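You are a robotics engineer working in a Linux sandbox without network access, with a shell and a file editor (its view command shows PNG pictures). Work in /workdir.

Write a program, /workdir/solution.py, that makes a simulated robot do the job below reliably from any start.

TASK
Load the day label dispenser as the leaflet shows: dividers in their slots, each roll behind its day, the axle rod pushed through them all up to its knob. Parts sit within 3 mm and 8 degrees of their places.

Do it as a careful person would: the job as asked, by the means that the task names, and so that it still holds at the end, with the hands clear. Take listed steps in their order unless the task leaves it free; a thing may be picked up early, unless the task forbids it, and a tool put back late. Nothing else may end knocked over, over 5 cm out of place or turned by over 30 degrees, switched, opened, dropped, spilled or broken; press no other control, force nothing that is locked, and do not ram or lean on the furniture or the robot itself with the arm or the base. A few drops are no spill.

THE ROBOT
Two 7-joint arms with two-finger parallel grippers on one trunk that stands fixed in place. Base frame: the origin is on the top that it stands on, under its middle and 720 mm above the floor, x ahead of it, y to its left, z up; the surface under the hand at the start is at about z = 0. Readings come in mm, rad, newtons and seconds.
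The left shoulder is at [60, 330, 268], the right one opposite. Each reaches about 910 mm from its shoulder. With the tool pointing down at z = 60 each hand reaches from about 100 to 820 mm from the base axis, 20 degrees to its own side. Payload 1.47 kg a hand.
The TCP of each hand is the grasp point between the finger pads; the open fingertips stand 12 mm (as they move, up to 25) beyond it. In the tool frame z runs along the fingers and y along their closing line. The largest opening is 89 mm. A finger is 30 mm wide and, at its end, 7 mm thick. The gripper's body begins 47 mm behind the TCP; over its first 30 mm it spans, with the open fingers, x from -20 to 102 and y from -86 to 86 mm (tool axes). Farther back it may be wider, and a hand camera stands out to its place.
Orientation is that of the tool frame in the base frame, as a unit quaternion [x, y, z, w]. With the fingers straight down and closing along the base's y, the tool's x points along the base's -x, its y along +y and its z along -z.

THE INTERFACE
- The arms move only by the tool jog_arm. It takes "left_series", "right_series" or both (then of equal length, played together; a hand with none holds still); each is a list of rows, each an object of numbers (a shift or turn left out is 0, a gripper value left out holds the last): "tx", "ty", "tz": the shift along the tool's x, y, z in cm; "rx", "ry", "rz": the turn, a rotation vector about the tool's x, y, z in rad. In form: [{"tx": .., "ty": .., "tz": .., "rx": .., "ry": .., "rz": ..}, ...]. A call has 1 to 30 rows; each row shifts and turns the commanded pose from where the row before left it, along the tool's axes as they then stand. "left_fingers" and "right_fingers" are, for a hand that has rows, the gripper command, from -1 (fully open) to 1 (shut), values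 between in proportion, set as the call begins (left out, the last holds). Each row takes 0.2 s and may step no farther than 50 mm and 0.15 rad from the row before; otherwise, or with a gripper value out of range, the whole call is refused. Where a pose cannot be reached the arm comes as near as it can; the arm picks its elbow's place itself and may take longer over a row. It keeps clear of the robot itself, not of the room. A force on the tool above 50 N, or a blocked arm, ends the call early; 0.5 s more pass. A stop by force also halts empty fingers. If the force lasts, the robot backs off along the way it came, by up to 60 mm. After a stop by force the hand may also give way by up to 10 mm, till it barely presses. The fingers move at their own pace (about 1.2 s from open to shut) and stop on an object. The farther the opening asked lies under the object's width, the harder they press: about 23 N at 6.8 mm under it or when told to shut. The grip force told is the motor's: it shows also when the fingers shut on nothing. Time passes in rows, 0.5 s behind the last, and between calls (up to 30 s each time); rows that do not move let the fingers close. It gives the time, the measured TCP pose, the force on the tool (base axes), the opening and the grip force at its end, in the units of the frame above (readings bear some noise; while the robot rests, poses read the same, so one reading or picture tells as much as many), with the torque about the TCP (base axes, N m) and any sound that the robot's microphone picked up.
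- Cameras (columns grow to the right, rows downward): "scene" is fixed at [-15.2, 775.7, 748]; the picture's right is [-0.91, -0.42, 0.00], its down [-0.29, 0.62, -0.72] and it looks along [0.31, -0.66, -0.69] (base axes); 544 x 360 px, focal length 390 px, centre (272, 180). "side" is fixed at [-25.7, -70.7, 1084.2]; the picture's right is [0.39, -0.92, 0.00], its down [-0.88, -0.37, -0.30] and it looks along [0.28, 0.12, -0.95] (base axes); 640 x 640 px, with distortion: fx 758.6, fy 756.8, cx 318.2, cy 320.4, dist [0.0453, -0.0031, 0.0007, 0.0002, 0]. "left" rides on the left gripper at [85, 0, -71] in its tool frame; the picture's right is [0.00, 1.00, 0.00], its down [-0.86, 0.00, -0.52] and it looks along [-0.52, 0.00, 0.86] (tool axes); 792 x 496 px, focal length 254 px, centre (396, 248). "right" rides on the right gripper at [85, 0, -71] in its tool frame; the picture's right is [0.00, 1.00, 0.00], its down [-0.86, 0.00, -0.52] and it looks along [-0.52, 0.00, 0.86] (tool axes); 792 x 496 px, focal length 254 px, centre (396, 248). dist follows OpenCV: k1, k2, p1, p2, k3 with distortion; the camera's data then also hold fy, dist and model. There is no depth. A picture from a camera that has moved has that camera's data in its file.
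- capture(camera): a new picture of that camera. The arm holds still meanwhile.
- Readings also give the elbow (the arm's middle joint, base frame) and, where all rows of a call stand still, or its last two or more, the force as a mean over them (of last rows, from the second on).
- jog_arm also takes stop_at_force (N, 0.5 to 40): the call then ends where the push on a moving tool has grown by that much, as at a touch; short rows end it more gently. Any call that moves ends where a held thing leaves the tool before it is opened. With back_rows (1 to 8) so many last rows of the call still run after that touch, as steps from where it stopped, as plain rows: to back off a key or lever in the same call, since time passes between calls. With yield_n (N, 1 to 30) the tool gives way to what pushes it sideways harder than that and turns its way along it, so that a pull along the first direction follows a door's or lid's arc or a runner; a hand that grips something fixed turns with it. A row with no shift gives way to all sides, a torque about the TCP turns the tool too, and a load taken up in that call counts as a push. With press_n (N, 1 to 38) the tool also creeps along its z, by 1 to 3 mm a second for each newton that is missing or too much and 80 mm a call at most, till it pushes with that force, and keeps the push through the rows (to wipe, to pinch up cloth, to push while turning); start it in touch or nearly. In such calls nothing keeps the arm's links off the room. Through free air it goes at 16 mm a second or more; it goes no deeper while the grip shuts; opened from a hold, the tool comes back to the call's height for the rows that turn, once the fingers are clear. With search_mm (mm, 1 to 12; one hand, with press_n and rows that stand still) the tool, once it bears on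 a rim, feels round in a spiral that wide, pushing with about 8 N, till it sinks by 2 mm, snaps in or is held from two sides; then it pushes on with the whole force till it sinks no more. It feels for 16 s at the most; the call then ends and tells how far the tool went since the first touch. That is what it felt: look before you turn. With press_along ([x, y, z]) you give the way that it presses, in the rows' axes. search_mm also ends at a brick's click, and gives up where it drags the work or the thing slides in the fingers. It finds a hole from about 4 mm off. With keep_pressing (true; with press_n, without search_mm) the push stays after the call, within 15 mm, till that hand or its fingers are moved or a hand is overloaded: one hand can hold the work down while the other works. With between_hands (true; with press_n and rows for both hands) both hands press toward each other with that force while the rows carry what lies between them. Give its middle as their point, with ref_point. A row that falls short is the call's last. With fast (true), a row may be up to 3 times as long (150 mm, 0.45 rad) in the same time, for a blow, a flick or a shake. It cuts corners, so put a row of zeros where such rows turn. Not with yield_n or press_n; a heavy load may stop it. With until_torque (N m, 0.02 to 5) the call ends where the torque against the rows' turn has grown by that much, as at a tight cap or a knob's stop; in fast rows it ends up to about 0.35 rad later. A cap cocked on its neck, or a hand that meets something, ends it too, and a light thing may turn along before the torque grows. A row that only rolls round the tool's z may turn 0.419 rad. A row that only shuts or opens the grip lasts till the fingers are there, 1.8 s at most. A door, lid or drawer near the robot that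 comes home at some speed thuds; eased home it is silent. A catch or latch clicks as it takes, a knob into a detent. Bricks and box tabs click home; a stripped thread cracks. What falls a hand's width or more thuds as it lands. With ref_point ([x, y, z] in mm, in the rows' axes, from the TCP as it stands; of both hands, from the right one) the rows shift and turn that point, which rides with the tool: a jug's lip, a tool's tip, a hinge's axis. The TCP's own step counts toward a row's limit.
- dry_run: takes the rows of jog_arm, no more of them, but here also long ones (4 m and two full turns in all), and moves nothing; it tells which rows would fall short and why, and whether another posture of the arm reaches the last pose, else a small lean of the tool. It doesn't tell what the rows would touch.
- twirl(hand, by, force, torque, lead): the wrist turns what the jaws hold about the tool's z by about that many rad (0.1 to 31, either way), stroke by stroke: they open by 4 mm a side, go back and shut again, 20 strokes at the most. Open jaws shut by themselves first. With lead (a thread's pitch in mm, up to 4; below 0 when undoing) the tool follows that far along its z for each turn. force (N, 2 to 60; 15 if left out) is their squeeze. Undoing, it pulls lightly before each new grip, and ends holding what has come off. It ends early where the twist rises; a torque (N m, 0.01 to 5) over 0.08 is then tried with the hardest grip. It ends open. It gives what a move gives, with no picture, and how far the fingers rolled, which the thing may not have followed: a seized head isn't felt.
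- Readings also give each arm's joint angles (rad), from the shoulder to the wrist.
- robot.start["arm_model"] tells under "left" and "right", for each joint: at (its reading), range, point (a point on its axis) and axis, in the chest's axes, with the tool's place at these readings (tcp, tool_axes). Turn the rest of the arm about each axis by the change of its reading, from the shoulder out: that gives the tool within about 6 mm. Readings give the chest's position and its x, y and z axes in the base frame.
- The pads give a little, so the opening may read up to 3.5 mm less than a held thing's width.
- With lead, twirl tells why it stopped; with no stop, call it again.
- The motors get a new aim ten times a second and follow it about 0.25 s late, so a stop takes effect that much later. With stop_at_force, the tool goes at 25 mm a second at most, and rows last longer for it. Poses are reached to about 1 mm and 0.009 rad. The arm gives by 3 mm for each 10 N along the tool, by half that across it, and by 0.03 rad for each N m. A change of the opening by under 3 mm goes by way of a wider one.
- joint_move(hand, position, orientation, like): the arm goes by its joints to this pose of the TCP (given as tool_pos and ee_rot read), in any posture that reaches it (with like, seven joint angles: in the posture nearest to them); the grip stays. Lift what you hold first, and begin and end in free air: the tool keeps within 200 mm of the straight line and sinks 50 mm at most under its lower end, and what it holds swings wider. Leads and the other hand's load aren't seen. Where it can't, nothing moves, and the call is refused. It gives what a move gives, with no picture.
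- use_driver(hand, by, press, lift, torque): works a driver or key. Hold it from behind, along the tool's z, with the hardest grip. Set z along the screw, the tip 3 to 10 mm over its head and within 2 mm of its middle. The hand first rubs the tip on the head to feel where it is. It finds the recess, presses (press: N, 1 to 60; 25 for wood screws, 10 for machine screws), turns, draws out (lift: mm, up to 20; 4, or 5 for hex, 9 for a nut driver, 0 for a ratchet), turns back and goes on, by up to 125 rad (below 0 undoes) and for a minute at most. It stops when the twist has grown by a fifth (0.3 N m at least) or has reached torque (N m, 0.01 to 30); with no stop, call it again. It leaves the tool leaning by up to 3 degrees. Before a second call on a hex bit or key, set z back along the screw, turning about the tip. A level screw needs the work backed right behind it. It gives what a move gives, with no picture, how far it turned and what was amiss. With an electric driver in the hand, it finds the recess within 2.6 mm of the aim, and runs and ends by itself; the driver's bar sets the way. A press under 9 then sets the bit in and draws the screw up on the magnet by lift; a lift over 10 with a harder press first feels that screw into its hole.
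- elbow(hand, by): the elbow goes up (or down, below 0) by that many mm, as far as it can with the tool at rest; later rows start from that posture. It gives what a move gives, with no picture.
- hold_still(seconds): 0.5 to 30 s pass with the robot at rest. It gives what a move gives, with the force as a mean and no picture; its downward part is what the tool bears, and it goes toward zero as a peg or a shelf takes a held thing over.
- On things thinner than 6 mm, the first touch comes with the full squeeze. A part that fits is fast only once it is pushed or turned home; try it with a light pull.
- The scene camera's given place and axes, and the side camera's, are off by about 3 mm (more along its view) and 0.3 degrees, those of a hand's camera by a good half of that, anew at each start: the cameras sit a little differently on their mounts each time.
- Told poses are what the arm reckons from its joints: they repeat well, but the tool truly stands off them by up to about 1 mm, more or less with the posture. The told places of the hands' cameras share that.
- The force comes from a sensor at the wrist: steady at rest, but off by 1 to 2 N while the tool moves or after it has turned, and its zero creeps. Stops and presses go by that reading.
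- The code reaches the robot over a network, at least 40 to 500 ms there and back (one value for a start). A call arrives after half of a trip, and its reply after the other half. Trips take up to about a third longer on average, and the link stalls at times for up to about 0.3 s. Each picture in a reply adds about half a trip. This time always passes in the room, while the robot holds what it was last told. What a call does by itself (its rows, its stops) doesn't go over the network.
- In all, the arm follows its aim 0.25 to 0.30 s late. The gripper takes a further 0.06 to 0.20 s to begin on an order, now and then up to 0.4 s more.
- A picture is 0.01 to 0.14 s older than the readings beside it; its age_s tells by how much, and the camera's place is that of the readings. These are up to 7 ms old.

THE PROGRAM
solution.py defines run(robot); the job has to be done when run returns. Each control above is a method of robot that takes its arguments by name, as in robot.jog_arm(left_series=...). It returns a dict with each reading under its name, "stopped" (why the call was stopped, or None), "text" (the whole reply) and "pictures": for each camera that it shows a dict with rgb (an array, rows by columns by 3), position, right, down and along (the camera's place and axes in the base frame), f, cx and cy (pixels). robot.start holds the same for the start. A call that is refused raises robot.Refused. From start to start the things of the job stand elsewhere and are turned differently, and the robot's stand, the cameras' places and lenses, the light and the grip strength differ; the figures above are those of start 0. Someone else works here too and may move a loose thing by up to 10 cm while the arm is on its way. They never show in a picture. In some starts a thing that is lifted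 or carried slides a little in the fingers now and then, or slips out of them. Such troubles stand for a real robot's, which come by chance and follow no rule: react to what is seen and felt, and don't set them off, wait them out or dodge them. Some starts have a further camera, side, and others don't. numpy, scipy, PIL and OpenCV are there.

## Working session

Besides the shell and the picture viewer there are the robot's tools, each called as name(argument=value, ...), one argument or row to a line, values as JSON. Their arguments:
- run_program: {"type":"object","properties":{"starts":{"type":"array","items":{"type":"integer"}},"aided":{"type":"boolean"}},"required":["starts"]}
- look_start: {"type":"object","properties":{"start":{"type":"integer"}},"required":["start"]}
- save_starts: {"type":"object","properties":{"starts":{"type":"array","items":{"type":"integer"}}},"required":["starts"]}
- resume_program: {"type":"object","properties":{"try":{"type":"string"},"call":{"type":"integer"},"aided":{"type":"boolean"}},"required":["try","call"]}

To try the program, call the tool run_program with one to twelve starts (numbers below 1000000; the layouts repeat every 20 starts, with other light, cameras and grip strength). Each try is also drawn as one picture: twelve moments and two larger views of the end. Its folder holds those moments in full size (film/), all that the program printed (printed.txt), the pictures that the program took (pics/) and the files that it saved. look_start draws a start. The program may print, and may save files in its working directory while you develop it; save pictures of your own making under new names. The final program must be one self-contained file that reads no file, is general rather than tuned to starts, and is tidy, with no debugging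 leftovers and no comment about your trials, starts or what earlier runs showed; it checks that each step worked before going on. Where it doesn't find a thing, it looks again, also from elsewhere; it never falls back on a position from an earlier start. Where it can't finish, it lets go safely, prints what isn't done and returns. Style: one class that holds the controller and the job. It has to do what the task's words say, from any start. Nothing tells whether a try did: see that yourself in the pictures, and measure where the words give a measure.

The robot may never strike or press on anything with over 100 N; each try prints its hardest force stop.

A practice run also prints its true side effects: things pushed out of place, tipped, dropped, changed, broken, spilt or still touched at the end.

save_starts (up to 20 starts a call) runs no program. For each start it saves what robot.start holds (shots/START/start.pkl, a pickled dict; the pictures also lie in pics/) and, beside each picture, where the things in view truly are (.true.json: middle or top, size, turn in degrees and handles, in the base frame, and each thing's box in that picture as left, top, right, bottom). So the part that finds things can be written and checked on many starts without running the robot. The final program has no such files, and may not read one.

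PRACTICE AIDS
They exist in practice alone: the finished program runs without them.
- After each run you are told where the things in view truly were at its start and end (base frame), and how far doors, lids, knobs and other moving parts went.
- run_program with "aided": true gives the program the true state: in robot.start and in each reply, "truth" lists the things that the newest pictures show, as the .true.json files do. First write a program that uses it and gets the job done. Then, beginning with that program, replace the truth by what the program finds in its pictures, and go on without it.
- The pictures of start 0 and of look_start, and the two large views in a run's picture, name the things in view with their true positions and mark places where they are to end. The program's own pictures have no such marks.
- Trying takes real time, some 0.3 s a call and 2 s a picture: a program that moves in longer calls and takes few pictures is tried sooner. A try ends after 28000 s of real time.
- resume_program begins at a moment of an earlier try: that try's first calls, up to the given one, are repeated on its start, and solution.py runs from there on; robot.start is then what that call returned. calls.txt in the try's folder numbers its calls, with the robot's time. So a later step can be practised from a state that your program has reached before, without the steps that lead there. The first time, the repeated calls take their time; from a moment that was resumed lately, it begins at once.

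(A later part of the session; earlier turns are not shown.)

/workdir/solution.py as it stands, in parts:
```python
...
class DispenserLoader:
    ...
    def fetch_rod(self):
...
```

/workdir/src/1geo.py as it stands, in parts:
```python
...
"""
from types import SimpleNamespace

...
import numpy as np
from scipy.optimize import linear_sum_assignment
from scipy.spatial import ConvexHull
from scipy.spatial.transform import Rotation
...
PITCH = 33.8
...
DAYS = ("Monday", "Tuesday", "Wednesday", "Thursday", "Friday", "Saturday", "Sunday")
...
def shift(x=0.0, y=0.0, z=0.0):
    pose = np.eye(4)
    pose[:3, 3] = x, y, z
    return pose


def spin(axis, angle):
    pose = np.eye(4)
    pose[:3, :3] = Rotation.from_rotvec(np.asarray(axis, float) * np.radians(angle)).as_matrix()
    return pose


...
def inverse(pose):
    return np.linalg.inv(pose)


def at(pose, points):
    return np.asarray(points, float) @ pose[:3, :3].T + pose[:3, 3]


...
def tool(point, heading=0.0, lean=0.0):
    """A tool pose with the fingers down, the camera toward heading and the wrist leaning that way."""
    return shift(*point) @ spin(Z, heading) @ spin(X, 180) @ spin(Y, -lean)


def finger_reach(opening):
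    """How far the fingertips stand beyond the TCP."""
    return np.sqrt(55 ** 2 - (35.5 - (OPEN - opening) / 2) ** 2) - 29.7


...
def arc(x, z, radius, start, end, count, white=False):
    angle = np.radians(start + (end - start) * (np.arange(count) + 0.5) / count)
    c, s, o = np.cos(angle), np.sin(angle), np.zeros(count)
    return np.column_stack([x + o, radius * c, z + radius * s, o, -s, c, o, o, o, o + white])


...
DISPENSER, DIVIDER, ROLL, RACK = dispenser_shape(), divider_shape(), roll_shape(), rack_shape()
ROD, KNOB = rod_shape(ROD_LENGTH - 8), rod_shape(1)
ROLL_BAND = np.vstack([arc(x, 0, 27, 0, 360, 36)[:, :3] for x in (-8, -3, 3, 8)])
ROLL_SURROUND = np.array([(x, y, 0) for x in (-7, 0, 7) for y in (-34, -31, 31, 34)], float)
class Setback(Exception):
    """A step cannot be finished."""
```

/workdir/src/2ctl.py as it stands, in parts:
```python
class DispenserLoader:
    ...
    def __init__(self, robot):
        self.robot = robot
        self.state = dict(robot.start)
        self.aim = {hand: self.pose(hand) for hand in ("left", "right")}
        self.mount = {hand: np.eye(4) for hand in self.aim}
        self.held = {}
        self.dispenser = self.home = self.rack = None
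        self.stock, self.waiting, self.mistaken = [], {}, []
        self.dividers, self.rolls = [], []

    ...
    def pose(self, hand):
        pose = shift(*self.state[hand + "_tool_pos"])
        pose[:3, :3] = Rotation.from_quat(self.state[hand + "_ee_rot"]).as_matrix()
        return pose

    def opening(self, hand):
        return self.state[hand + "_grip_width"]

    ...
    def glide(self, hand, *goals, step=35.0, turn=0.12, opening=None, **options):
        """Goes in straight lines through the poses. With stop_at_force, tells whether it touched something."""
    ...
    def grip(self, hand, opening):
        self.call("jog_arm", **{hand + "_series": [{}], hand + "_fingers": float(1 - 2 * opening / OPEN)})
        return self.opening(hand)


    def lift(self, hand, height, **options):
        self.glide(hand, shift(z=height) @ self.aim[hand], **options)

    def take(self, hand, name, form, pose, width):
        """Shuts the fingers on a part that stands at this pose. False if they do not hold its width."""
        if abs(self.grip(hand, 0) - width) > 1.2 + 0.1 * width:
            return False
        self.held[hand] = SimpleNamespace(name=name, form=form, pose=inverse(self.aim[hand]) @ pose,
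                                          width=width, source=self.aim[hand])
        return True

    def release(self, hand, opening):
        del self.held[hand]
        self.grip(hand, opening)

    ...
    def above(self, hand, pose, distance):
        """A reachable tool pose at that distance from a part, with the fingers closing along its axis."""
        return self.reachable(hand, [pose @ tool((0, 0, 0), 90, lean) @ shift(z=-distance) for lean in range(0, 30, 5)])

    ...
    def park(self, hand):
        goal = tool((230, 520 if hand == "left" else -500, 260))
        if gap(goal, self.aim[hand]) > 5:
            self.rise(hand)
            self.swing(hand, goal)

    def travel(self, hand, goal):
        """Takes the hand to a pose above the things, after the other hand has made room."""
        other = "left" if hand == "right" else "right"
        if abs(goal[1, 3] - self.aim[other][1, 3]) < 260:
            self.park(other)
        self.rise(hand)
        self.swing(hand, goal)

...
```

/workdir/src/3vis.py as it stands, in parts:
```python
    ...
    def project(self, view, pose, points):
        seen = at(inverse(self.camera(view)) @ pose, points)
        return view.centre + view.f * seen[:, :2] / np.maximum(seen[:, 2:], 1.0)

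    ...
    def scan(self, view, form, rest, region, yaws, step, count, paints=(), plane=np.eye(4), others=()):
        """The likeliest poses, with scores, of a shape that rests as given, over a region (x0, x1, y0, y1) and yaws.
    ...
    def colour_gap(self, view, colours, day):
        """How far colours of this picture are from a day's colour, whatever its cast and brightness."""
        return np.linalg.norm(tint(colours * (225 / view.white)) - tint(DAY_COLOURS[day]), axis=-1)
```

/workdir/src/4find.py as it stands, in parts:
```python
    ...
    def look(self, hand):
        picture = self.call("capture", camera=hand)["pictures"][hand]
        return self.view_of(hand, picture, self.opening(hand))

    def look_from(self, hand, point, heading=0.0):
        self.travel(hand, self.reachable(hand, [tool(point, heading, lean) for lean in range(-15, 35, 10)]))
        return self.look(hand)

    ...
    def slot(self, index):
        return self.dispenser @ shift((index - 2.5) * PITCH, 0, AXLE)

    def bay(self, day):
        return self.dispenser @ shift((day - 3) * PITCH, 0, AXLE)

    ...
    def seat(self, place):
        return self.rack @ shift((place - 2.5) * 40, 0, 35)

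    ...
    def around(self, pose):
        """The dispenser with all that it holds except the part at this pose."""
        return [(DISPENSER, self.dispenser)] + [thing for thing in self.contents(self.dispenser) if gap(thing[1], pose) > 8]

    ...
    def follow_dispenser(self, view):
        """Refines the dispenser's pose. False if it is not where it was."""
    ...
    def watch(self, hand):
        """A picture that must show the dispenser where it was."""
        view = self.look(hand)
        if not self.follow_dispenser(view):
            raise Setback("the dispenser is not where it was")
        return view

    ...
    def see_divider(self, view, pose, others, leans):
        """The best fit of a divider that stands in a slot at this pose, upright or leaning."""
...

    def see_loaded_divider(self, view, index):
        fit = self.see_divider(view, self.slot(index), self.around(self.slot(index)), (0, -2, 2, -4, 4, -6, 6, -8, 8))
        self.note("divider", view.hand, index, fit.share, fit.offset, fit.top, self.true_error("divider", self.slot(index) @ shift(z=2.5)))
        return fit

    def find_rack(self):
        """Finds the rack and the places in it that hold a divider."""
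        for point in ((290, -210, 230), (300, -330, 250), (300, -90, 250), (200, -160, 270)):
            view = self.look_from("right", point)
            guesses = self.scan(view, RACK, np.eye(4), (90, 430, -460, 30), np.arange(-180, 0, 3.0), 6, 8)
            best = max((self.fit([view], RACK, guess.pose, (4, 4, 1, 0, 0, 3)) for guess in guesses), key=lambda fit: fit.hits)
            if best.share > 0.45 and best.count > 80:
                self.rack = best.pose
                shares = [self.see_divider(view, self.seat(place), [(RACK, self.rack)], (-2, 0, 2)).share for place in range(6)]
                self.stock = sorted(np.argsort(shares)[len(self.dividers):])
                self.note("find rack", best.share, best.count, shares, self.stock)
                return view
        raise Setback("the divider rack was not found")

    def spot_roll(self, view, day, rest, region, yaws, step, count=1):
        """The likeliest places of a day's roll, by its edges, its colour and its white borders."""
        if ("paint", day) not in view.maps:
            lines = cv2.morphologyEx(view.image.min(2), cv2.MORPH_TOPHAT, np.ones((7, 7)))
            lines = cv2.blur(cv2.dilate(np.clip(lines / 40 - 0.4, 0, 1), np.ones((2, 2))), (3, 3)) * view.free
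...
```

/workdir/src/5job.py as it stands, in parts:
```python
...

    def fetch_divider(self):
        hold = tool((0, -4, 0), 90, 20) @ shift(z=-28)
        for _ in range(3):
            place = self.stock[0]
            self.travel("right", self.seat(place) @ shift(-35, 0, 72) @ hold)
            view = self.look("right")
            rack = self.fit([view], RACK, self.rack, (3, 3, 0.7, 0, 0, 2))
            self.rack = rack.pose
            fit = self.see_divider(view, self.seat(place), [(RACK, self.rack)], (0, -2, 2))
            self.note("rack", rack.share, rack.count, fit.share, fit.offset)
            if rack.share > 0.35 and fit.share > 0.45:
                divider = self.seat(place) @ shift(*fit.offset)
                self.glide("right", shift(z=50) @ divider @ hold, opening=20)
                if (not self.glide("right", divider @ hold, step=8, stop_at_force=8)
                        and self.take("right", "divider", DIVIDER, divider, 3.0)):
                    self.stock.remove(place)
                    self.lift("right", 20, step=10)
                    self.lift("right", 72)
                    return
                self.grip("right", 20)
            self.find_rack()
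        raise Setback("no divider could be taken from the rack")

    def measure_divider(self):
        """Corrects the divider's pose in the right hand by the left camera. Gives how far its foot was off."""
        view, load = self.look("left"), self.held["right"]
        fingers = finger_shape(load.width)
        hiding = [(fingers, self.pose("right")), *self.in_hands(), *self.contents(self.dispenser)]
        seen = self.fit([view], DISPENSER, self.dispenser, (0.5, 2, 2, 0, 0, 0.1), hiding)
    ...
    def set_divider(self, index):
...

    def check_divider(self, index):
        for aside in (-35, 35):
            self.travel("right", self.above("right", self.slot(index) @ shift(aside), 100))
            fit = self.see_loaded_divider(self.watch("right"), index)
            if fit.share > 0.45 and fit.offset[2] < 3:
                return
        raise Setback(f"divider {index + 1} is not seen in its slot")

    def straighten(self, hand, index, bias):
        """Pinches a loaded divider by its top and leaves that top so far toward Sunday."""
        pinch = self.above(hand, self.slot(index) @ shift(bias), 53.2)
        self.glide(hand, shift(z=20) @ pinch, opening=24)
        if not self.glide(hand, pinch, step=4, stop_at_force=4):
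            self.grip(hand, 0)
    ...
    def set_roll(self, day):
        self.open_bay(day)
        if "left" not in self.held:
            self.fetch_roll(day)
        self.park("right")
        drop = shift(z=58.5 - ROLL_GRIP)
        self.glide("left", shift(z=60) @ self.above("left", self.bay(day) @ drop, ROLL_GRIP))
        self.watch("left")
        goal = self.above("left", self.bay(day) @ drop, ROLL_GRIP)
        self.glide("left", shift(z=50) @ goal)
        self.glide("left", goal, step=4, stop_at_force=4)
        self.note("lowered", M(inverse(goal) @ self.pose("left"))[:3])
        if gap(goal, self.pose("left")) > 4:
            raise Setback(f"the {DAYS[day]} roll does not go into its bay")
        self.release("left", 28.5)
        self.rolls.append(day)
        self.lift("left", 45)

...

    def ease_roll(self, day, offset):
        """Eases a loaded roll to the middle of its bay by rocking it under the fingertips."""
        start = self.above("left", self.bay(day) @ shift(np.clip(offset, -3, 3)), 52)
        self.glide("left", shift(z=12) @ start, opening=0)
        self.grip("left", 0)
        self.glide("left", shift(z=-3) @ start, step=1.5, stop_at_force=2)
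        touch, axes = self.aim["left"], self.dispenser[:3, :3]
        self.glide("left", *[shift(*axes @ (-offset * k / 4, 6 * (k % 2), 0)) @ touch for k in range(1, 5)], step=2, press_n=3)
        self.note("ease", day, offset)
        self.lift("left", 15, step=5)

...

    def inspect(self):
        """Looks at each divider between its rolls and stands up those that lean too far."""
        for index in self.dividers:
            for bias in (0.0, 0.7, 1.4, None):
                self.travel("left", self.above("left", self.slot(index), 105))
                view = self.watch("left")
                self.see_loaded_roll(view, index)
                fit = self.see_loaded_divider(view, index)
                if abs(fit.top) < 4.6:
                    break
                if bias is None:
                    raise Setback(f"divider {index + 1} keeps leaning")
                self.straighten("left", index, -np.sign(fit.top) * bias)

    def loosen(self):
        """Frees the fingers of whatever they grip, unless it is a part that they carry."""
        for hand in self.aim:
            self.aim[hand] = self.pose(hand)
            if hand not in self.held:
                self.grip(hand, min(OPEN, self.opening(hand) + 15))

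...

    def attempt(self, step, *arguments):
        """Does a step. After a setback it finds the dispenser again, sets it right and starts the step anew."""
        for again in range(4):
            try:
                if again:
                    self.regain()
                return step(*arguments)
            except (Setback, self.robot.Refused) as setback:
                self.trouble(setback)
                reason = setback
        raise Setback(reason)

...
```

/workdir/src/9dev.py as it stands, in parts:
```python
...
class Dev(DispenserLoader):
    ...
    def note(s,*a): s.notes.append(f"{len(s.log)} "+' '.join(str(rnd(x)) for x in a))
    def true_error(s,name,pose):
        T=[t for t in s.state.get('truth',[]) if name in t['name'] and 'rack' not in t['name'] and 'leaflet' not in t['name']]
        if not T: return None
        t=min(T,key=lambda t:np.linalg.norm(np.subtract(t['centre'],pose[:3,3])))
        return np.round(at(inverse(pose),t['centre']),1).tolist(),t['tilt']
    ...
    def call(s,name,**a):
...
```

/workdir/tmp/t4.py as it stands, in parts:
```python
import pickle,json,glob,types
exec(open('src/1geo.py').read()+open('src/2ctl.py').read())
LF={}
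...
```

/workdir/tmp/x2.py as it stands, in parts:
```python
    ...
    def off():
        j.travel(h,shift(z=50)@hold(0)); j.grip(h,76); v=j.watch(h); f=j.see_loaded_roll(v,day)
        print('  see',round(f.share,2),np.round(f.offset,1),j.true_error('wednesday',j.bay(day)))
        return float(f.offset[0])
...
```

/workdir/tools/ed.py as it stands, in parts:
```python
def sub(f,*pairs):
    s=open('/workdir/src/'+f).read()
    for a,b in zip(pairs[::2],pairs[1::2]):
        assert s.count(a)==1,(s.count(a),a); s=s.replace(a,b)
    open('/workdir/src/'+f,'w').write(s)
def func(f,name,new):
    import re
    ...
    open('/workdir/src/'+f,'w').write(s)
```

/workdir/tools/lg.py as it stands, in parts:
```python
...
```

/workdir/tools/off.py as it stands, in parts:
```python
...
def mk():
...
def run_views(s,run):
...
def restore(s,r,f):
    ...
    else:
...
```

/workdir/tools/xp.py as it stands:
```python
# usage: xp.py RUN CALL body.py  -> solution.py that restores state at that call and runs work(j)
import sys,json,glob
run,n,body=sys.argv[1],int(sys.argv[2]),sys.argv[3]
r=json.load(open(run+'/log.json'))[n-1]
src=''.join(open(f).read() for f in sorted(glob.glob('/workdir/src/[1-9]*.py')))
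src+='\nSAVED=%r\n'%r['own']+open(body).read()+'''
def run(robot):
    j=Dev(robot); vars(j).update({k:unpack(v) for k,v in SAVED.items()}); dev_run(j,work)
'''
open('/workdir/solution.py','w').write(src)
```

View /workdir/tmp/a.png

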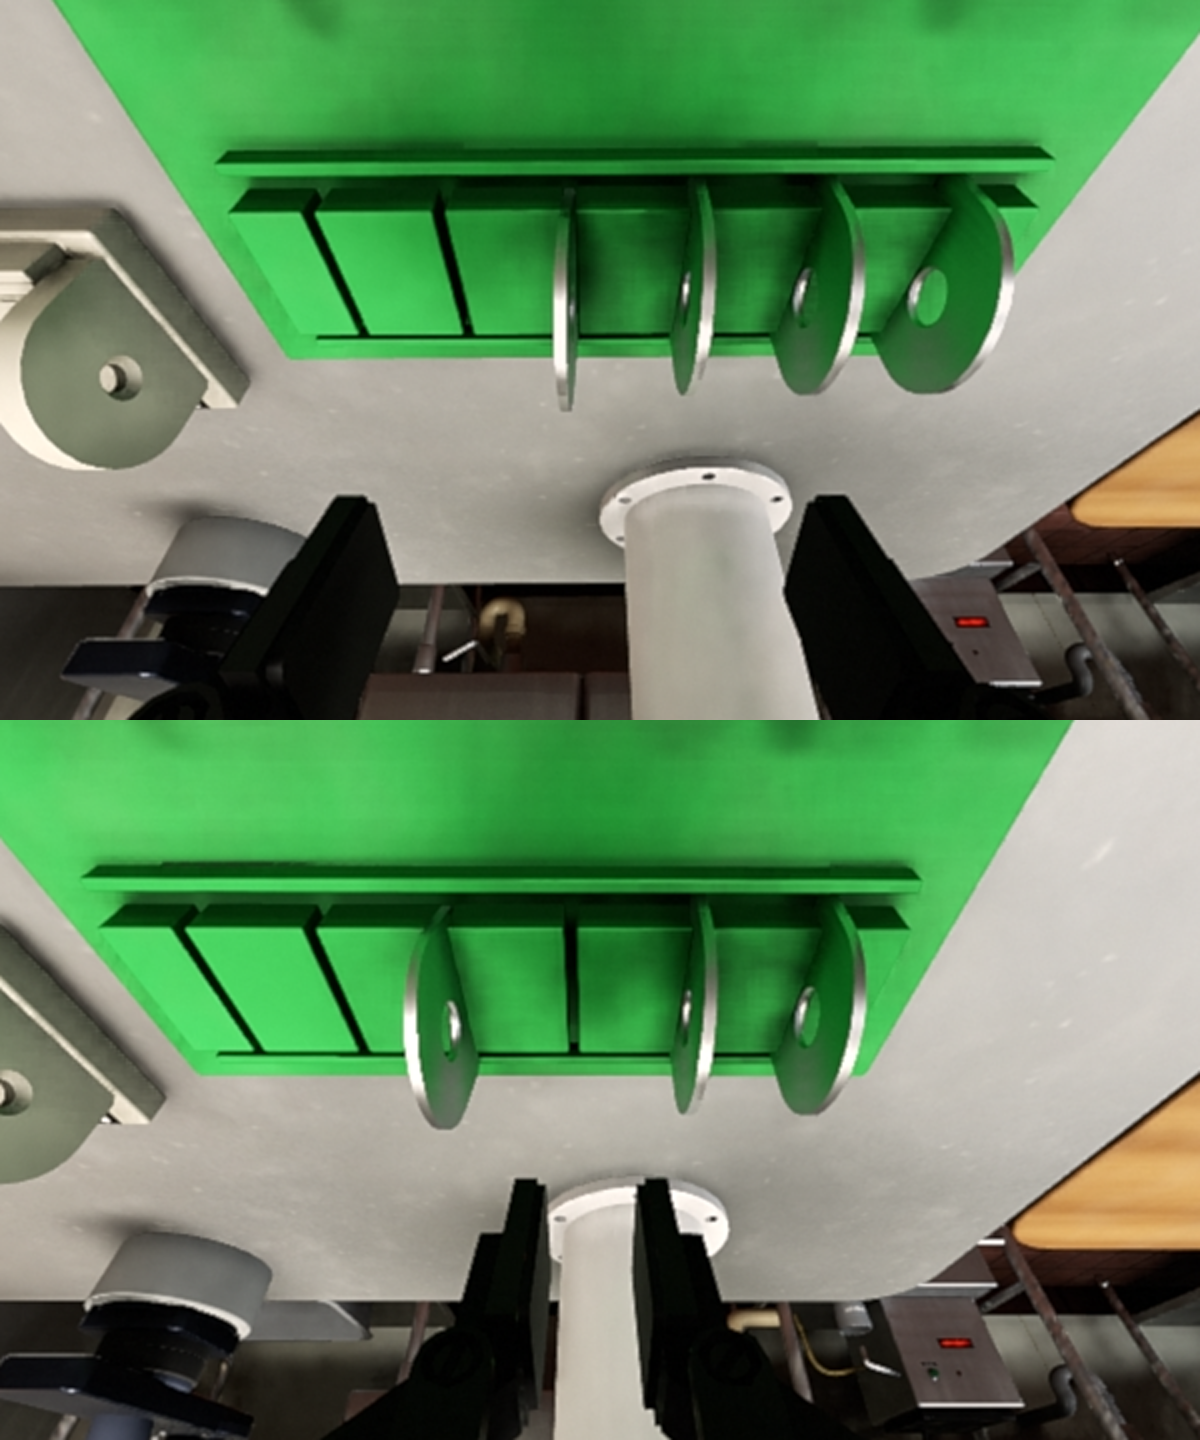

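```bash
cd /workdir; cat > tmp/t_roll2.py <<'E'
exec(open('tools/off.py').read())
s=mk()
def prof(s,view,day):
    xs, offsets = np.arange(-18, 18.1, 0.25), np.arange(-5, 5.01, 0.1)
    points = arc(0, 0, 26.8, 55, 125, 24)[:, :3] + xs[:, None, None] * X
    pixels = s.project(view, s.bay(day), points.reshape(-1, 3)).astype(np.float32).reshape(len(xs), -1, 2)
    colours = cv2.remap(view.image, pixels[..., 0], pixels[..., 1], cv2.INTER_LINEAR)
    own = np.exp(-(s.colour_gap(view, colours, day) / 0.3) ** 2).mean(1)
    pale = colours.min(2).mean(1) / view.white.min()
    marks = [np.array([np.interp(offsets + x, xs, profile) for x in (-half, half)]) for profile, half in ((own, 10), (pale, 11.7))]
    sc=sum(mark.min(0) + mark.mean(0) for mark in marks); k=np.argmax(sc); offset=offsets[k]
    ridge=np.mean([np.interp(offset+sd*11.7,xs,pale)-np.interp(offset+sd*10,xs,pale) for sd in(-1,1)])
    return offset,sc[k],own[abs(xs-offset)<10].mean(),ridge
pos={d:[] for d in range(7)}; neg={d:[] for d in range(7)}
for run in sorted(glob.glob('runs/017*')+glob.glob('runs/019*')):
    for tag,f,r,h in run_views(s,run):
        if h=='left' and ('check_roll' in tag or 'open_bay' in tag) and 'find' not in tag:
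            v=restore(s,r,f); s.follow_dispenser(v)
            day=int(round(at(inverse(s.dispenser),r['left_tool_pos'])[0]/PITCH+3)) if 'open_bay' in tag else s.rolls[-1]
            if run.endswith('017_start65') and r['n']>320: continue
            (neg if 'open_bay' in tag else pos)[day].append(prof(s,v,day))
for d in range(7): print(d,'pos min',np.min(pos[d],0)[1:].round(2),'med',np.median(pos[d],0)[1:].round(2),'neg max',np.max(neg[d],0)[1:].round(2),len(pos[d]),len(neg[d]))
E
time python3 tmp/t_roll2.py
```

```text
0 pos min [2.58 0.73 0.39] med [3.36 0.84 0.53] neg max [1.57 0.01 0.22] 19 19
1 pos min [2.82 0.82 0.32] med [3.24 0.89 0.46] neg max [1.38 0.03 0.18] 19 25
2 pos min [2.8  0.82 0.48] med [3.18 0.87 0.53] neg max [1.58 0.14 0.17] 38 26
3 pos min [2.49 0.62 0.39] med [3.07 0.79 0.55] neg max [2.14 0.43 0.18] 18 20
4 pos min [1.95 0.59 0.41] med [3.12 0.78 0.49] neg max [1.39 0.03 0.15] 19 23
5 pos min [2.91 0.79 0.48] med [3.3  0.89 0.52] neg max [1.58 0.12 0.21] 19 25
6 pos min [2.44 0.47 0.51] med [3.03 0.63 0.59] neg max [1.61 0.3  0.25] 25 26
real	0m27.415s
user	0m22.990s
sys	0m0.315s
```

```bash
cd /workdir; cp -r src old/src_019; cat tools/ed.py; cat > tmp/e1.py <<'E'
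exec(open('tools/ed.py').read())
J='src/5job.py'; F='src/4find.py'; C='src/2ctl.py'; G='src/1geo.py'
sub(G,'from scipy.optimize import linear_sum_assignment\n','')
func(F,'see_divider','''    def see_divider(self, view, pose, others, stances):
        """The best fit of a divider that stands in a slot at this pose, in one of these stances."""
        fits = [self.fit([view], DIVIDER, pose @ stance, (0.6, 0.7, 0.8, 0, 1, 0.4), others, reach=3) for stance in stances]
        best = max(fits, key=lambda fit: fit.share)
        best.offset = at(inverse(pose), best.pose[:3, 3])
        best.top = at(inverse(pose) @ best.pose, 32 * Z)[0]
        return best
''')
func(F,'see_loaded_divider','''    def see_loaded_divider(self, view, index):
        fit = self.see_divider(view, self.slot(index), self.around(self.slot(index)), SLOT_STANCES)
        self.note("divider", view.hand, index, fit.share, fit.offset, fit.top, self.true_error("divider", self.slot(index) @ shift(z=2.5)))
        return fit

    def see_racked_divider(self, view, place):
        return self.see_divider(view, self.seat(place), [(RACK, self.rack)], RACK_STANCES)

    def see_loaded_roll(self, view, day):
        """How far a roll of the day's colour, between its white borders, sits from the middle of its bay, or None."""
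        xs, offsets = np.arange(-18, 18.1, 0.25), np.arange(-5, 5.01, 0.1)
        points = arc(0, 0, 26.8, 55, 125, 24)[:, :3] + xs[:, None, None] * X
        pixels = self.project(view, self.bay(day), points.reshape(-1, 3)).astype(np.float32).reshape(len(xs), -1, 2)
        colours = cv2.remap(view.image, pixels[..., 0], pixels[..., 1], cv2.INTER_LINEAR)
        own = np.exp(-(self.colour_gap(view, colours, day) / 0.3) ** 2).mean(1)
        pale = colours.min(2).mean(1) / view.white.min()
        band, border, inside = (np.array([np.interp(offsets + x, xs, profile) for x in (-half, half)])
                                for profile, half in ((own, 10), (pale, 11.7), (pale, 10)))
        best = np.argmax(band.min(0) + band.mean(0) + border.min(0) + border.mean(0))
        likeness = own[abs(xs - offsets[best]) < 10].mean() * (border - inside)[:, best].mean()
        self.note("placed", day, likeness, offsets[best], self.true_error("label roll", self.bay(day)))
        return offsets[best] if likeness > 0.13 else None
''')
sub(F,'shares = [self.see_divider(view, self.seat(place), [(RACK, self.rack)], (-2, 0, 2)).share for place in range(6)]','shares = [self.see_racked_divider(view, place).share for place in range(6)]')
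sub(G,'ROLL_BAND =','''SLOT_STANCES = [shift(z=-27) @ spin(Y, lean) @ shift(z=27) for lean in (0, -2, 2, -4, 4, -6, 6, -8, 8)]
RACK_STANCES = [shift(0, corner, -27) @ spin(X, roll) @ shift(0, -corner) @ spin(Y, lean) @ shift(z=27)
                for corner, roll in ((0, 0), (-27, 10), (27, -10)) for lean in (0, -2, 2)]
ROLL_BAND =''')
E
python3 tmp/e1.py
cat > tmp/t_rack.py <<'E'
exec(open('tools/off.py').read())
s=mk()
for run in ('runs/019_start54','runs/019_start47','runs/019_start50','runs/017_start62'):
  for tag,f,r,h in run_views(s,run):
    if 'fetch_divider' in tag or 'find_rack' in tag:
        v=restore(s,r,f)
        if s.rack is None: continue
        s.rack=s.fit([v],RACK,s.rack,(3,3,.7,0,0,2)).pose
        fits=[s.see_racked_divider(v,p) for p in range(6)]
        print(run[-2:],r['n'],s.stock[:1],[round(f.share,2) for f in fits],fits[2].offset.round(1))
E
python3 tmp/t_rack.py
```

```text
def sub(f,*pairs):
    s=open('/workdir/src/'+f).read()
    for a,b in zip(pairs[::2],pairs[1::2]):
        assert s.count(a)==1,(s.count(a),a); s=s.replace(a,b)
    open('/workdir/src/'+f,'w').write(s)
def func(f,name,new):
    import re
    s=open('/workdir/src/'+f).read(); m=re.search(r'^( *)def '+name+r'\(',s,re.M); ind=m.group(1)
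    e=re.search(r'\n\n+(?= {0,%d}[^ \n])|\n*\Z'%len(ind),s[m.end():])
    s=s[:m.start()]+new.strip('\n')+s[m.end()+e.start():] if new else s[:m.start()]+s[m.end()+e.end():]
    open('/workdir/src/'+f,'w').write(s)Traceback (most recent call last):
  File "/workdir/tmp/e1.py", line 3, in <module>
    sub(G,'from scipy.optimize import linear_sum_assignment\n','')
    ~~~^^^^^^^^^^^^^^^^^^^^^^^^^^^^^^^^^^^^^^^^^^^^^^^^^^^^^^^^^^^
  File "<string>", line 2, in sub
FileNotFoundError: [Errno 2] No such file or directory: '/workdir/src/src/1geo.py'
Traceback (most recent call last):
  File "/workdir/tmp/t_rack.py", line 9, in <module>
    fits=[s.see_racked_divider(v,p) for p in range(6)]
          ^^^^^^^^^^^^^^^^^^^^
AttributeError: 'Dev' object has no attribute 'see_racked_divider'. Did you mean: 'see_loaded_divider'?
```

```bash
cd /workdir; sed -i "s#'src/#'#g" tmp/e1.py; python3 tmp/e1.py; python3 tmp/t_rack.py
```

```text
54 37 [0] [0.71, 0.7, 0.65, 0.52, 0.59, 0.33] [-0.6 -0.6 -0.1]
54 58 [1] [0.32, 0.68, 0.7, 0.64, 0.54, 0.56] [-0.8 -0.5 -0.2]
54 79 [2] [0.06, 0.33, 0.71, 0.64, 0.68, 0.62] [-0.9 -0.1  0.2]
54 93 [3] [0.05, 0.06, 0.63, 0.72, 0.74, 0.71] [-0.8 -4.8  4. ]
54 114 [4] [0.08, 0.04, 0.64, 0.33, 0.7, 0.72] [-1.3 -4.2  3.5]
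54 135 [5] [0.11, 0.05, 0.54, 0.05, 0.35, 0.69] [-1.6 -3.9  3.8]
47 36 [0] [0.74, 0.76, 0.72, 0.62, 0.54, 0.43] [-0.6  0.2  0.3]
47 57 [1] [0.34, 0.75, 0.76, 0.7, 0.54, 0.62] [ 0.2 -0.2 -0.1]
47 78 [2] [0.06, 0.33, 0.79, 0.76, 0.7, 0.6] [ 0.2 -0.1 -0.1]
47 102 [3] [0.05, 0.06, 0.35, 0.78, 0.78, 0.69] [ 0.9 -5.1  4.3]
47 126 [4] [0.07, 0.03, 0.06, 0.33, 0.75, 0.69] [-1.2 -5.   4.3]
47 147 [5] [0.07, 0.01, 0.03, 0.06, 0.32, 0.68] [ 1.  -5.1  4.3]
47 335 [] [0.15, 0.07, 0.0, 0.47, 0.0, 0.0] [-0.  0.  0.]
50 35 [0] [0.7, 0.72, 0.66, 0.57, 0.57, 0.3] [-0.6 -0.6  0.1]
50 56 [1] [0.31, 0.72, 0.74, 0.64, 0.56, 0.59] [-1.  -0.3  0.3]
50 77 [2] [0.06, 0.35, 0.66, 0.74, 0.61, 0.57] [-0.9 -0.3 -0.1]
50 98 [3] [0.04, 0.06, 0.39, 0.75, 0.72, 0.68] [ 0.9 -5.   4.2]
50 119 [4] [0.09, 0.03, 0.06, 0.35, 0.7, 0.66] [ 0.6 -5.   4.3]
50 143 [5] [0.09, 0.01, 0.03, 0.05, 0.38, 0.78] [ 1.  -5.1  4.2]
50 348 [] [0.17, 0.4, 0.48, 0.2, 0.24, 0.24] [ 0.8 -5.1  4.3]
62 46 [0] [0.7, 0.75, 0.66, 0.59, 0.62, 0.38] [-0.6 -0.5 -0.2]
62 67 [1] [0.36, 0.7, 0.73, 0.62, 0.56, 0.59] [0.2 0.1 0.4]
62 88 [2] [0.06, 0.32, 0.69, 0.71, 0.69, 0.62] [0.4 0.  0.3]
62 109 [3] [0.04, 0.06, 0.33, 0.7, 0.72, 0.66] [1.3 0.  0. ]
62 136 [4] [0.11, 0.03, 0.06, 0.35, 0.75, 0.79] [-0.8 -5.2  4.3]
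62 157 [5] [0.13, 0.01, 0.03, 0.06, 0.35, 0.7] [-0.9 -0.1 -0.1]
62 401 [] [0.29, 0.38, 0.48, 0.53, 0.3, 0.3] [ 1.1 -5.1  4.3]
```

```bash
cd /workdir; cat > tmp/e2.py <<'E'
exec(open('tools/ed.py').read())
J='5job.py'; F='4find.py'; C='2ctl.py'; G='1geo.py'
func(F,'find_rack','''    def find_rack(self):
        """Finds the rack of the dividers and the rod, and gives the picture that shows it."""
        for point in ((290, -210, 230), (300, -330, 250), (300, -90, 250), (200, -160, 270)):
            view = self.look_from("right", point)
            guesses = self.scan(view, RACK, np.eye(4), (90, 430, -460, 30), np.arange(-180, 0, 3.0), 6, 8)
            best = max((self.fit([view], RACK, guess.pose, (4, 4, 1, 0, 0, 3)) for guess in guesses),
                       key=lambda fit: fit.hits)
            self.note("find rack", best.share, best.count)
            if best.share > 0.45 and best.count > 80:
                self.rack = best.pose
                return view
        raise Setback("the divider rack was not found")
''')
func(F,'see_racked_divider','')
sub(C,'self.stock, self.waiting, self.mistaken = [], {}, []','self.stock, self.waiting, self.mistaken = list(range(6)), {}, []')
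func(J,'fetch_divider','''    def fetch_divider(self):
        hold = tool((0, -4, 0), 90, 20) @ shift(z=-28)
        for _ in range(len(self.stock) + 3):
            seat = self.seat(self.stock[0])
            self.travel("right", seat @ shift(-35, 0, 72) @ hold)
            view = self.look("right")
            rack = self.fit([view], RACK, self.rack, (3, 3, 0.7, 0, 0, 2))
            self.note("rack", rack.share, rack.count)
            if rack.share < 0.45:
                self.find_rack()
                continue
            self.rack = rack.pose
            seat = self.seat(self.stock[0])
            fit = self.see_divider(view, seat, [(RACK, self.rack)], RACK_STANCES)
            self.note("racked", self.stock[0], fit.share, fit.offset)
            if fit.share > 0.45:
                divider = seat @ shift(*fit.offset)
                self.glide("right", shift(z=50) @ divider @ hold, opening=20)
                if (not self.glide("right", divider @ hold, step=8, stop_at_force=8)
                        and self.take("right", "divider", DIVIDER, divider, 3.0)):
                    self.lift("right", 20, step=10)
                    self.lift("right", 72)
                    self.stock.pop(0)
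                    return
                self.grip("right", 20)
            self.stock.append(self.stock.pop(0))
        raise Setback("no divider could be taken from the rack")
''')
E
python3 tmp/e2.py; cat runs/01[79]*/notes.txt | grep -E "^[0-9]+ rack" | awk '{print $3}' | sort -n | head -8 | tr '\n' ' '
```

```text
0.03 0.42 0.44 0.47 0.47 0.48 0.49 0.49 
```

```bash
cd /workdir; cat > tmp/e3.py <<'E'
exec(open('tools/ed.py').read())
J='5job.py'; F='4find.py'; C='2ctl.py'; G='1geo.py'
sub(C,'self.stock, self.waiting, self.mistaken = list(range(6)), {}, []','self.place, self.waiting, self.mistaken = 0, {}, []')
func(F,'seat','''    def seat(self):
        """The place in the rack from which the next divider is taken."""
        return self.rack @ shift((self.place % 6 - 2.5) * 40, 0, 35)
''')
func(J,'fetch_divider','''    def fetch_divider(self):
        hold = tool((0, -4, 0), 90, 20) @ shift(z=-28)
        for _ in range(7):
            self.travel("right", self.seat() @ shift(-35, 0, 72) @ hold)
            view = self.look("right")
            rack = self.fit([view], RACK, self.rack, (3, 3, 0.7, 0, 0, 2))
            self.rack = rack.pose
            fit = self.see_divider(view, self.seat(), [(RACK, self.rack)], RACK_STANCES)
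            self.note("rack", self.place, rack.share, rack.count, fit.share, fit.offset)
            if rack.share > 0.35 and fit.share > 0.45:
                divider = self.seat() @ shift(*fit.offset)
                self.glide("right", shift(z=50) @ divider @ hold, opening=20)
                if (not self.glide("right", divider @ hold, step=8, stop_at_force=8)
                        and self.take("right", "divider", DIVIDER, divider, 3.0)):
                    self.lift("right", 20, step=10)
                    self.lift("right", 72)
                    self.place += 1
                    return
                self.grip("right", 20)
            self.place += 1
            self.find_rack()
        raise Setback("no divider could be taken from the rack")
''')
func(J,'check_divider','''    def check_divider(self, index):
        for aside in (-35, 35):
            self.travel("right", self.above("right", self.slot(index) @ shift(aside), 100))
            fit = self.see_loaded_divider(self.watch("right"), index)
            if fit.share > 0.45 and fit.offset[2] < 3:
                return
        raise Setback(f"divider {index + 1} is not seen in its slot")

    def load_divider(self, index):
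        if index not in self.dividers:
            self.set_divider(index)
        self.check_divider(index)
''')
func(J,'see_loaded_roll','')
func(J,'ease_roll','''    def slide_roll(self, day, offset):
        """Pinches a loaded roll across with the corners of the fingers and slides it to the middle of its bay."""
        hold = tool((0, 0, 8), 180, -45) @ shift(15, 0, -finger_reach(50))
        self.travel("left", shift(z=50) @ self.bay(day) @ hold)
        self.grip("left", 76)
        self.watch("left")
        start, end = (self.bay(day) @ shift(x) @ hold for x in (offset / 2, -offset / 2))
        if not self.glide("left", start, step=6, stop_at_force=5) and self.grip("left", 44) < 57:
            self.glide("left", shift(z=1.5) @ start, shift(z=1.5) @ end, end, step=1.5, stop_at_force=5)
        self.note("slide", day, offset, self.opening("left"))
        self.grip("left", 70)
        self.lift("left", 50, step=10)
''')
func(J,'check_roll','''    def centre_roll(self, day):
        """Makes sure that the day's roll sits in the middle of its bay. False if it is not there."""
        for limit in (1.6, 1.6, 1.6, 2.8):
            self.travel("left", self.above("left", self.bay(day), 105))
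            offset = self.see_loaded_roll(self.watch("left"), day)
            if offset is None or abs(offset) < limit:
                return offset is not None
            self.slide_roll(day, offset)
        raise Setback(f"the {DAYS[day]} roll stays at the side of its bay")

    def load_roll(self, day):
        if "left" in self.held or not self.centre_roll(day):
            self.set_roll(day)
            if not self.centre_roll(day):
                raise Setback(f"the {DAYS[day]} roll is not seen in its bay")
        self.rolls.append(day)
''')
sub(J,'''        self.release("left", 28.5)
        self.rolls.append(day)
''','''        self.release("left", 28.5)
''')
func(J,'inspect','''    def inspect(self):
        """Looks at each roll and each divider once more and sets right those that have shifted."""
        for day in self.rolls:
            if not self.centre_roll(day):
                raise Setback(f"the {DAYS[day]} roll is not seen in its bay")
        for index in self.dividers:
            for bias in (0.0, 0.7, 1.4, None):
                self.travel("left", self.above("left", self.slot(index), 105))
                fit = self.see_loaded_divider(self.watch("left"), index)
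                if abs(fit.top) < 4.6:
                    break
                if bias is None:
                    raise Setback(f"divider {index + 1} keeps leaning")
                self.straighten("left", index, -np.sign(fit.top) * bias)
''')
func(J,'work','''    def let_go(self, hand):
        """Puts back what the hand still holds and takes the hand out of the way."""
        self.aim[hand] = self.pose(hand)
        if hand in self.held:
            load = self.held[hand]
            self.travel(hand, shift(z=90) @ load.source)
            self.glide(hand, load.source, step=5, stop_at_force=4)
            self.release(hand, load.width + 12)
        self.park(hand)

    def work(self):
        steps = [("find the things", self.survey), ("turn the dispenser toward the rod", self.square_up),
                 *[(f"load divider {index + 1}", partial(self.load_divider, index)) for index in range(6)],
                 *[(f"load the {DAYS[day]} roll", partial(self.load_roll, day)) for day in range(7)],
                 ("line up the parts", self.inspect), ("insert the rod", self.insert_rod),
                 ("push the rod up to its knob", self.push_rod), ("check all parts", self.inspect)]
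        try:
            while steps:
                self.attempt(steps[0][1])
                del steps[0]
            print("The dispenser is loaded.")
        except Exception as error:
            self.note(traceback.format_exc()[-500:].split(chr(10)))
            print(f"Stopped: {error}. Not done: {'; '.join(name for name, _ in steps)}.")
            with suppress(Setback, self.robot.Refused):
                self.loosen()
        for hand in self.aim:
            try:
                self.let_go(hand)
            except (Setback, self.robot.Refused) as setback:
                print(f"The {hand} hand is not clear: {setback}.")
''')
sub(J,'def attempt(self, step, *arguments):','def attempt(self, step):','return step(*arguments)','return step()')
sub(G,'from types import SimpleNamespace','from contextlib import suppress\nfrom functools import partial\nfrom types import SimpleNamespace')
E
python3 tmp/e3.py; cat src/[1-9]*.py > solution.py; python3 -c "import solution"; grep -n "stock" solution.py
```

```text
(no output)
```

```bash
cd /workdir; python3 tools/lg.py runs/019_start47 333 348 right rod | cut -c1-200
```

```text
333 inspect:1106 watch:657 look:569 captu 498.2 [230.0, -499.8, 260.0] -0.1 F [-0.1, 0.6, -0.2] [-0.09, 0.0, 0.01] 19.6   [([308.0, -172.0, 28.0], -180.0, 90)]
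334 insert_rod:1045 fetch_rod:1003 find_rack:699 look_from:573 travel:373 swing:269 joint 501.1 [289.9, -209.9, 230.2] -0.1 F [0.3, 0.5, -0.3] [-0.08, 0.04, -0.01] 19.6   [([308.0, -172.0, 28.0], -180
335 insert_rod:1045 fetch_rod:1003 find_rack:699 look_from:574 look:569 captu 501.1 [289.9, -209.9, 230.2] -0.1 F [0.3, 0.5, -0.3] [-0.08, 0.04, -0.01] 19.6   [([308.0, -172.0, 28.0], -180.0, 90)]
336 insert_rod:1045 fetch_rod:1005 travel:373 swing:269 joint 505.6 [308.6, -267.0, 138.7] 90.3 F [0.3, 0.2, -0.4] [-0.02, 0.09, 0.01] 19.6   [([308.0, -172.0, 28.0], -180.0, 90)]
337 insert_rod:1045 fetch_rod:1006 grip:313 jog_a 507.3 [308.6, -267.0, 138.6] 90.3 F [0.2, 0.3, -0.4] [-0.02, 0.07, 0.02] 59.6   [([308.0, -172.0, 28.0], -180.0, 90)]
338 insert_rod:1045 fetch_rod:1007 look:569 captu 507.3 [308.6, -267.0, 138.6] 90.3 F [0.2, 0.3, -0.4] [-0.02, 0.07, 0.02] 59.6   [([308.0, -172.0, 28.0], -180.0, 90)]
339 insert_rod:1045 fetch_rod:1012 glide:291 jog_a 508.6 [307.4, -267.6, 78.7] 90.2 F [0.7, 0.1, -0.4] [-0.01, 0.14, 0.01] 29.7   [([308.0, -172.0, 28.0], -180.0, 90)]
340 insert_rod:1045 fetch_rod:1013 glide:291 jog_a 510.9 [307.6, -267.0, 38.2] 90.3 F [-0.2, 0.1, -0.6] [-0.02, -0.02, 0.0] 29.7   [([308.0, -172.0, 28.0], -180.0, 90)]
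341 insert_rod:1045 fetch_rod:1013 take:322 grip:313 jog_a 512.6 [307.5, -267.1, 38.0] 90.2 F [-0.1, 0.3, -0.2] [-0.05, -0.03, 0.0] 8.4   [([307.0, -172.0, 28.0], -180.0, 90)]
342 insert_rod:1045 fetch_rod:1016 lift:318 glide:291 jog_a 513.9 [308.3, -267.0, 58.9] 90.3 F [0.0, 0.1, -0.6] [-0.04, 0.0, 0.01] 8.4   [([308.0, -172.0, 49.0], -180.0, 90)]
343 insert_rod:1045 fetch_rod:1017 lift:318 glide:291 jog_a 515.0 [307.7, -266.9, 89.1] 90.2 F [0.3, 0.3, -0.6] [-0.05, 0.03, -0.01] 8.4   [([307.0, -172.0, 79.0], -180.0, 90)]
344 insert_rod:1046 carry:334 glide:291 jog_a 516.5 [243.3, -227.1, 82.1] 90.2 F [-0.3, 0.7, 0.0] [-0.1, -0.07, 0.03] 8.4   [([240.0, -132.0, 73.0], -180.0, 90)]
345 insert_rod:1048 swing:269 joint 520.6 [243.3, -227.3, 82.2] 90.2 F [-0.1, 0.2, -0.8] [-0.05, -0.01, 0.01] 8.4   [([240.0, -132.0, 73.0], -180.0, 90)]
346 insert_rod:1049 grip:313 jog_a 522.3 [243.3, -227.3, 82.2] 90.2 F [-0.3, 0.3, -0.7] [-0.05, -0.03, 0.0] 8.4   [([240.0, -132.0, 73.0], -180.0, 90)]
347 insert_rod:1051 carry:334 glide:291 jog_a 523.6 [243.7, -227.1, 56.8] 90.2 F [-0.3, 0.2, -0.7] [-0.04, -0.04, 0.0] 8.4   [([240.0, -132.0, 48.0], -180.0, 90)]
348 insert_rod:1053 measure_rod:1021 watch:657 look:569 captu 523.6 [243.7, -227.1, 56.8] 90.2 F [-0.3, 0.2, -0.7] [-0.04, -0.04, 0.0] 8.4   [([240.0, -132.0, 48.0], -180.0, 90)]
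```

```bash
cd /workdir; cat > tmp/x3.py <<'E'
def work(j):
    h='right'
    for H in (8,15,25,50,50):
        j.lift(h,H-(j.aim[h][2,3]-38),step=8); w=j.held[h].width; del j.held[h]
        j.glide(h,shift(z=20)@j.aim[h],step=8,opening=w+3.2); j.call('hold_still',seconds=1)
        print(H,[(t['centre'],t['yaw'],t['tilt']) for t in j.state['truth'] if 'rod' in t['name']])
        j.loosen()
        lift=j.lift
        def stop(hand,height,**o):
            if hand in j.held: raise KeyError
            lift(hand,height,**o)
        j.lift=stop
        try: j.fetch_rod()
        except KeyError: pass
        finally: del j.lift
        print([n for n in j.notes if ' rod ' in n][-1])
E
python3 tools/xp.py runs/019_start47 341 tmp/x3.py; sed -i 's/own={k:pack(v) for k,v in vars(s).items() if k not in(.robot.,/own={k:pack(v) for k,v in vars(s).items() if not callable(v) and k not in("robot",/' src/9dev.py; python3 tools/xp.py runs/019_start47 341 tmp/x3.py; grep -n "own={" solution.py
```

```text
1246:              own={k:pack(v) for k,v in vars(s).items() if not callable(v) and k not in("robot",'state','log','notes','aim')},
```

resume_program(
  try="019_start47",
  call=341,
  aided=true,
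)

```text
start 47: the program ran to its end; ended at 514 s after 1 calls; force stops 0; side effects: label rod is still touched; picture: runs/021_start47/film.png
truly, at the start (base frame, mm): label dispenser middle [255.0, 142.0, 40.0], turned -74.0 degrees; monday label roll middle [306.0, 473.0, 35.0], turned 2.0 degrees; tuesday label roll middle [204.0, 412.0, 35.0], turned 2.0 degrees; wednesday label roll middle [310.0, 357.0, 35.0], turned 2.0 degrees; thursday label roll middle [200.0, 528.0, 35.0], turned 2.0 degrees; friday label roll middle [308.0, 415.0, 35.0], turned 2.0 degrees; saturday label roll middle [206.0, 354.0, 35.0], turned 2.0 degrees; sunday label roll middle [202.0, 470.0, 35.0], turned 2.0 degrees; divider middle [213.0, -74.0, 38.0], turned -90.0 degrees; divider middle [213.0, -114.0, 38.0], turned -90.0 degrees; divider middle [213.0, -154.0, 38.0], turned -90.0 degrees; divider middle [213.0, -194.0, 38.0], turned -90.0 degrees; divider middle [213.0, -234.0, 38.0], turned -90.0 degrees; divider middle [213.0, -274.0, 38.0], turned -90.0 degrees; axle rod middle [309.0, -174.0, 28.0], turned 180.0 degrees; day label leaflet middle [470.0, 229.0, 133.0], turned -90.0 degrees
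truly, at the end (base frame, mm): label dispenser middle [236.0, 149.0, 40.0], turned -90.0 degrees; monday label roll middle [241.0, 251.0, 47.0], turned -179.0 degrees; tuesday label roll middle [240.0, 217.0, 47.0], turned 0.0 degrees; wednesday label roll middle [240.0, 183.0, 47.0], turned 0.0 degrees; thursday label roll middle [240.0, 149.0, 47.0], turned 0.0 degrees; friday label roll middle [240.0, 115.0, 47.0], turned 0.0 degrees; saturday label roll middle [242.0, 81.0, 47.0], turned 0.0 degrees; sunday label roll middle [242.0, 48.0, 47.0], turned -2.0 degrees; divider middle [240.0, 234.0, 50.0], turned -90.0 degrees; divider middle [240.0, 200.0, 50.0], turned -90.0 degrees; divider middle [241.0, 166.0, 50.0], turned -90.0 degrees; divider middle [240.0, 132.0, 50.0], turned -90.0 degrees; divider middle [240.0, 98.0, 50.0], turned -90.0 degrees; divider middle [240.0, 65.0, 50.0], turned -90.0 degrees; axle rod middle [307.0, -172.0, 37.0], turned -180.0 degrees; divider rack middle [253.0, -173.0, 15.0], turned -90.0 degrees
Traceback (most recent call last):
  File "solution.py", line 1249, in dev_run
    try: work(j); print('DONE')
         ~~~~^^^
  File "solution.py", line 1259, in work
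    j.lift(h,H-(j.aim[h][2,3]-38),step=8); w=j.held[h].width; del j.held[h]
                                             ~~~~~~^^^
KeyError: 'right'
```

```bash
cd /workdir; python3 - <<'E'
import json
L=json.load(open('/workdir/runs/019_start47/log.json')); 
s=open('/workdir/tools/xp.py').read()
s=s.replace("[n-1]\n","[n-1]\n").replace("j=Dev(robot); vars(j)","j=Dev(robot); vars(j)")
E
python3 tools/xp.py runs/019_start47 342 tmp/x3.py
```

```text
(no output)
```

resume_program(
  try="019_start47",
  call=341,
  aided=true,
)

```text
start 47: the program ran to its end; ended at 626 s after 70 calls; force stops 0; side effects: label rod is still touched; picture: runs/022_start47/film.png
truly, at the start (base frame, mm): label dispenser middle [255.0, 142.0, 40.0], turned -74.0 degrees; monday label roll middle [306.0, 473.0, 35.0], turned 2.0 degrees; tuesday label roll middle [204.0, 412.0, 35.0], turned 2.0 degrees; wednesday label roll middle [310.0, 357.0, 35.0], turned 2.0 degrees; thursday label roll middle [200.0, 528.0, 35.0], turned 2.0 degrees; friday label roll middle [308.0, 415.0, 35.0], turned 2.0 degrees; saturday label roll middle [206.0, 354.0, 35.0], turned 2.0 degrees; sunday label roll middle [202.0, 470.0, 35.0], turned 2.0 degrees; divider middle [213.0, -74.0, 38.0], turned -90.0 degrees; divider middle [213.0, -114.0, 38.0], turned -90.0 degrees; divider middle [213.0, -154.0, 38.0], turned -90.0 degrees; divider middle [213.0, -194.0, 38.0], turned -90.0 degrees; divider middle [213.0, -234.0, 38.0], turned -90.0 degrees; divider middle [213.0, -274.0, 38.0], turned -90.0 degrees; axle rod middle [309.0, -174.0, 28.0], turned 180.0 degrees; day label leaflet middle [470.0, 229.0, 133.0], turned -90.0 degrees
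truly, at the end (base frame, mm): label dispenser middle [236.0, 149.0, 40.0], turned -90.0 degrees; monday label roll middle [241.0, 251.0, 47.0], turned -179.0 degrees; tuesday label roll middle [240.0, 217.0, 47.0], turned 0.0 degrees; wednesday label roll middle [240.0, 183.0, 47.0], turned 0.0 degrees; thursday label roll middle [240.0, 149.0, 47.0], turned 0.0 degrees; friday label roll middle [240.0, 115.0, 47.0], turned 0.0 degrees; saturday label roll middle [242.0, 81.0, 47.0], turned 0.0 degrees; sunday label roll middle [242.0, 48.0, 47.0], turned -2.0 degrees; divider middle [240.0, 234.0, 50.0], turned -90.0 degrees; divider middle [240.0, 200.0, 50.0], turned -90.0 degrees; divider middle [241.0, 166.0, 50.0], turned -90.0 degrees; divider middle [240.0, 132.0, 50.0], turned -90.0 degrees; divider middle [240.0, 98.0, 50.0], turned -90.0 degrees; divider middle [240.0, 65.0, 50.0], turned -90.0 degrees; axle rod middle [309.0, -183.0, 31.0], turned 176.0 degrees; divider rack middle [252.0, -173.0, 15.0], turned -90.0 degrees
8 [([307.0, -172.0, 28.0], -180.0, 90)]
11 rod 0.7 [-0.0, -0.2, 0.1, -0.0, 0.0, 0.1] [[3.1, 0.4, -0.7], 90]
15 [([308.0, -173.0, 28.0], 180.0, 90)]
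25 rod 0.73 [0.0, -0.5, 0.1, -0.0, 0.0, 0.0] [[3.4, 1.1, -0.5], 90]
25 [([307.0, -175.0, 28.0], 180.0, 90)]
39 rod 0.77 [0.2, -0.1, 0.1, -0.0, 0.0, 0.1] [[3.4, 0.3, -0.9], 90]
50 [([308.0, -178.0, 28.0], -180.0, 90)]
53 rod 0.73 [0.1, -0.6, 0.1, 0.0, 0.0, -0.0] [[3.3, 1.1, -0.9], 90]
50 [([309.0, -183.0, 31.0], 176.0, 92)]
67 rod 0.7 [-0.7, -0.7, -0.0, -0.0, 0.0, -0.3] [[5.1, 0.3, 2.1], 92]
DONE
```

```bash
cd /workdir; cat > tmp/x4.py <<'E'
def work(j):
    h='right'; j.place=2; z0=j.aim[h][2,3]
    for H in (8,12,16,20,25,30,35,40,50):
        j.lift(h,H,step=10); w=j.held[h].width; del j.held[h]
        j.glide(h,shift(z=30)@j.aim[h],step=10,opening=w+3.2); j.call('hold_still',seconds=1)
        print(H,j.true_error('divider',j.seat()))
        j.loosen()
        lift=j.lift
        def stop(hand,height,**o):
            if hand in j.held: raise KeyError
            lift(hand,height,**o)
        j.lift=stop
        try: j.fetch_divider()
        except KeyError: pass
        finally: del j.lift
        print([n for n in j.notes if ' rack ' in n][-1])
E
python3 tools/xp.py runs/019_start54 83 tmp/x4.py
```

```text
(no output)
```

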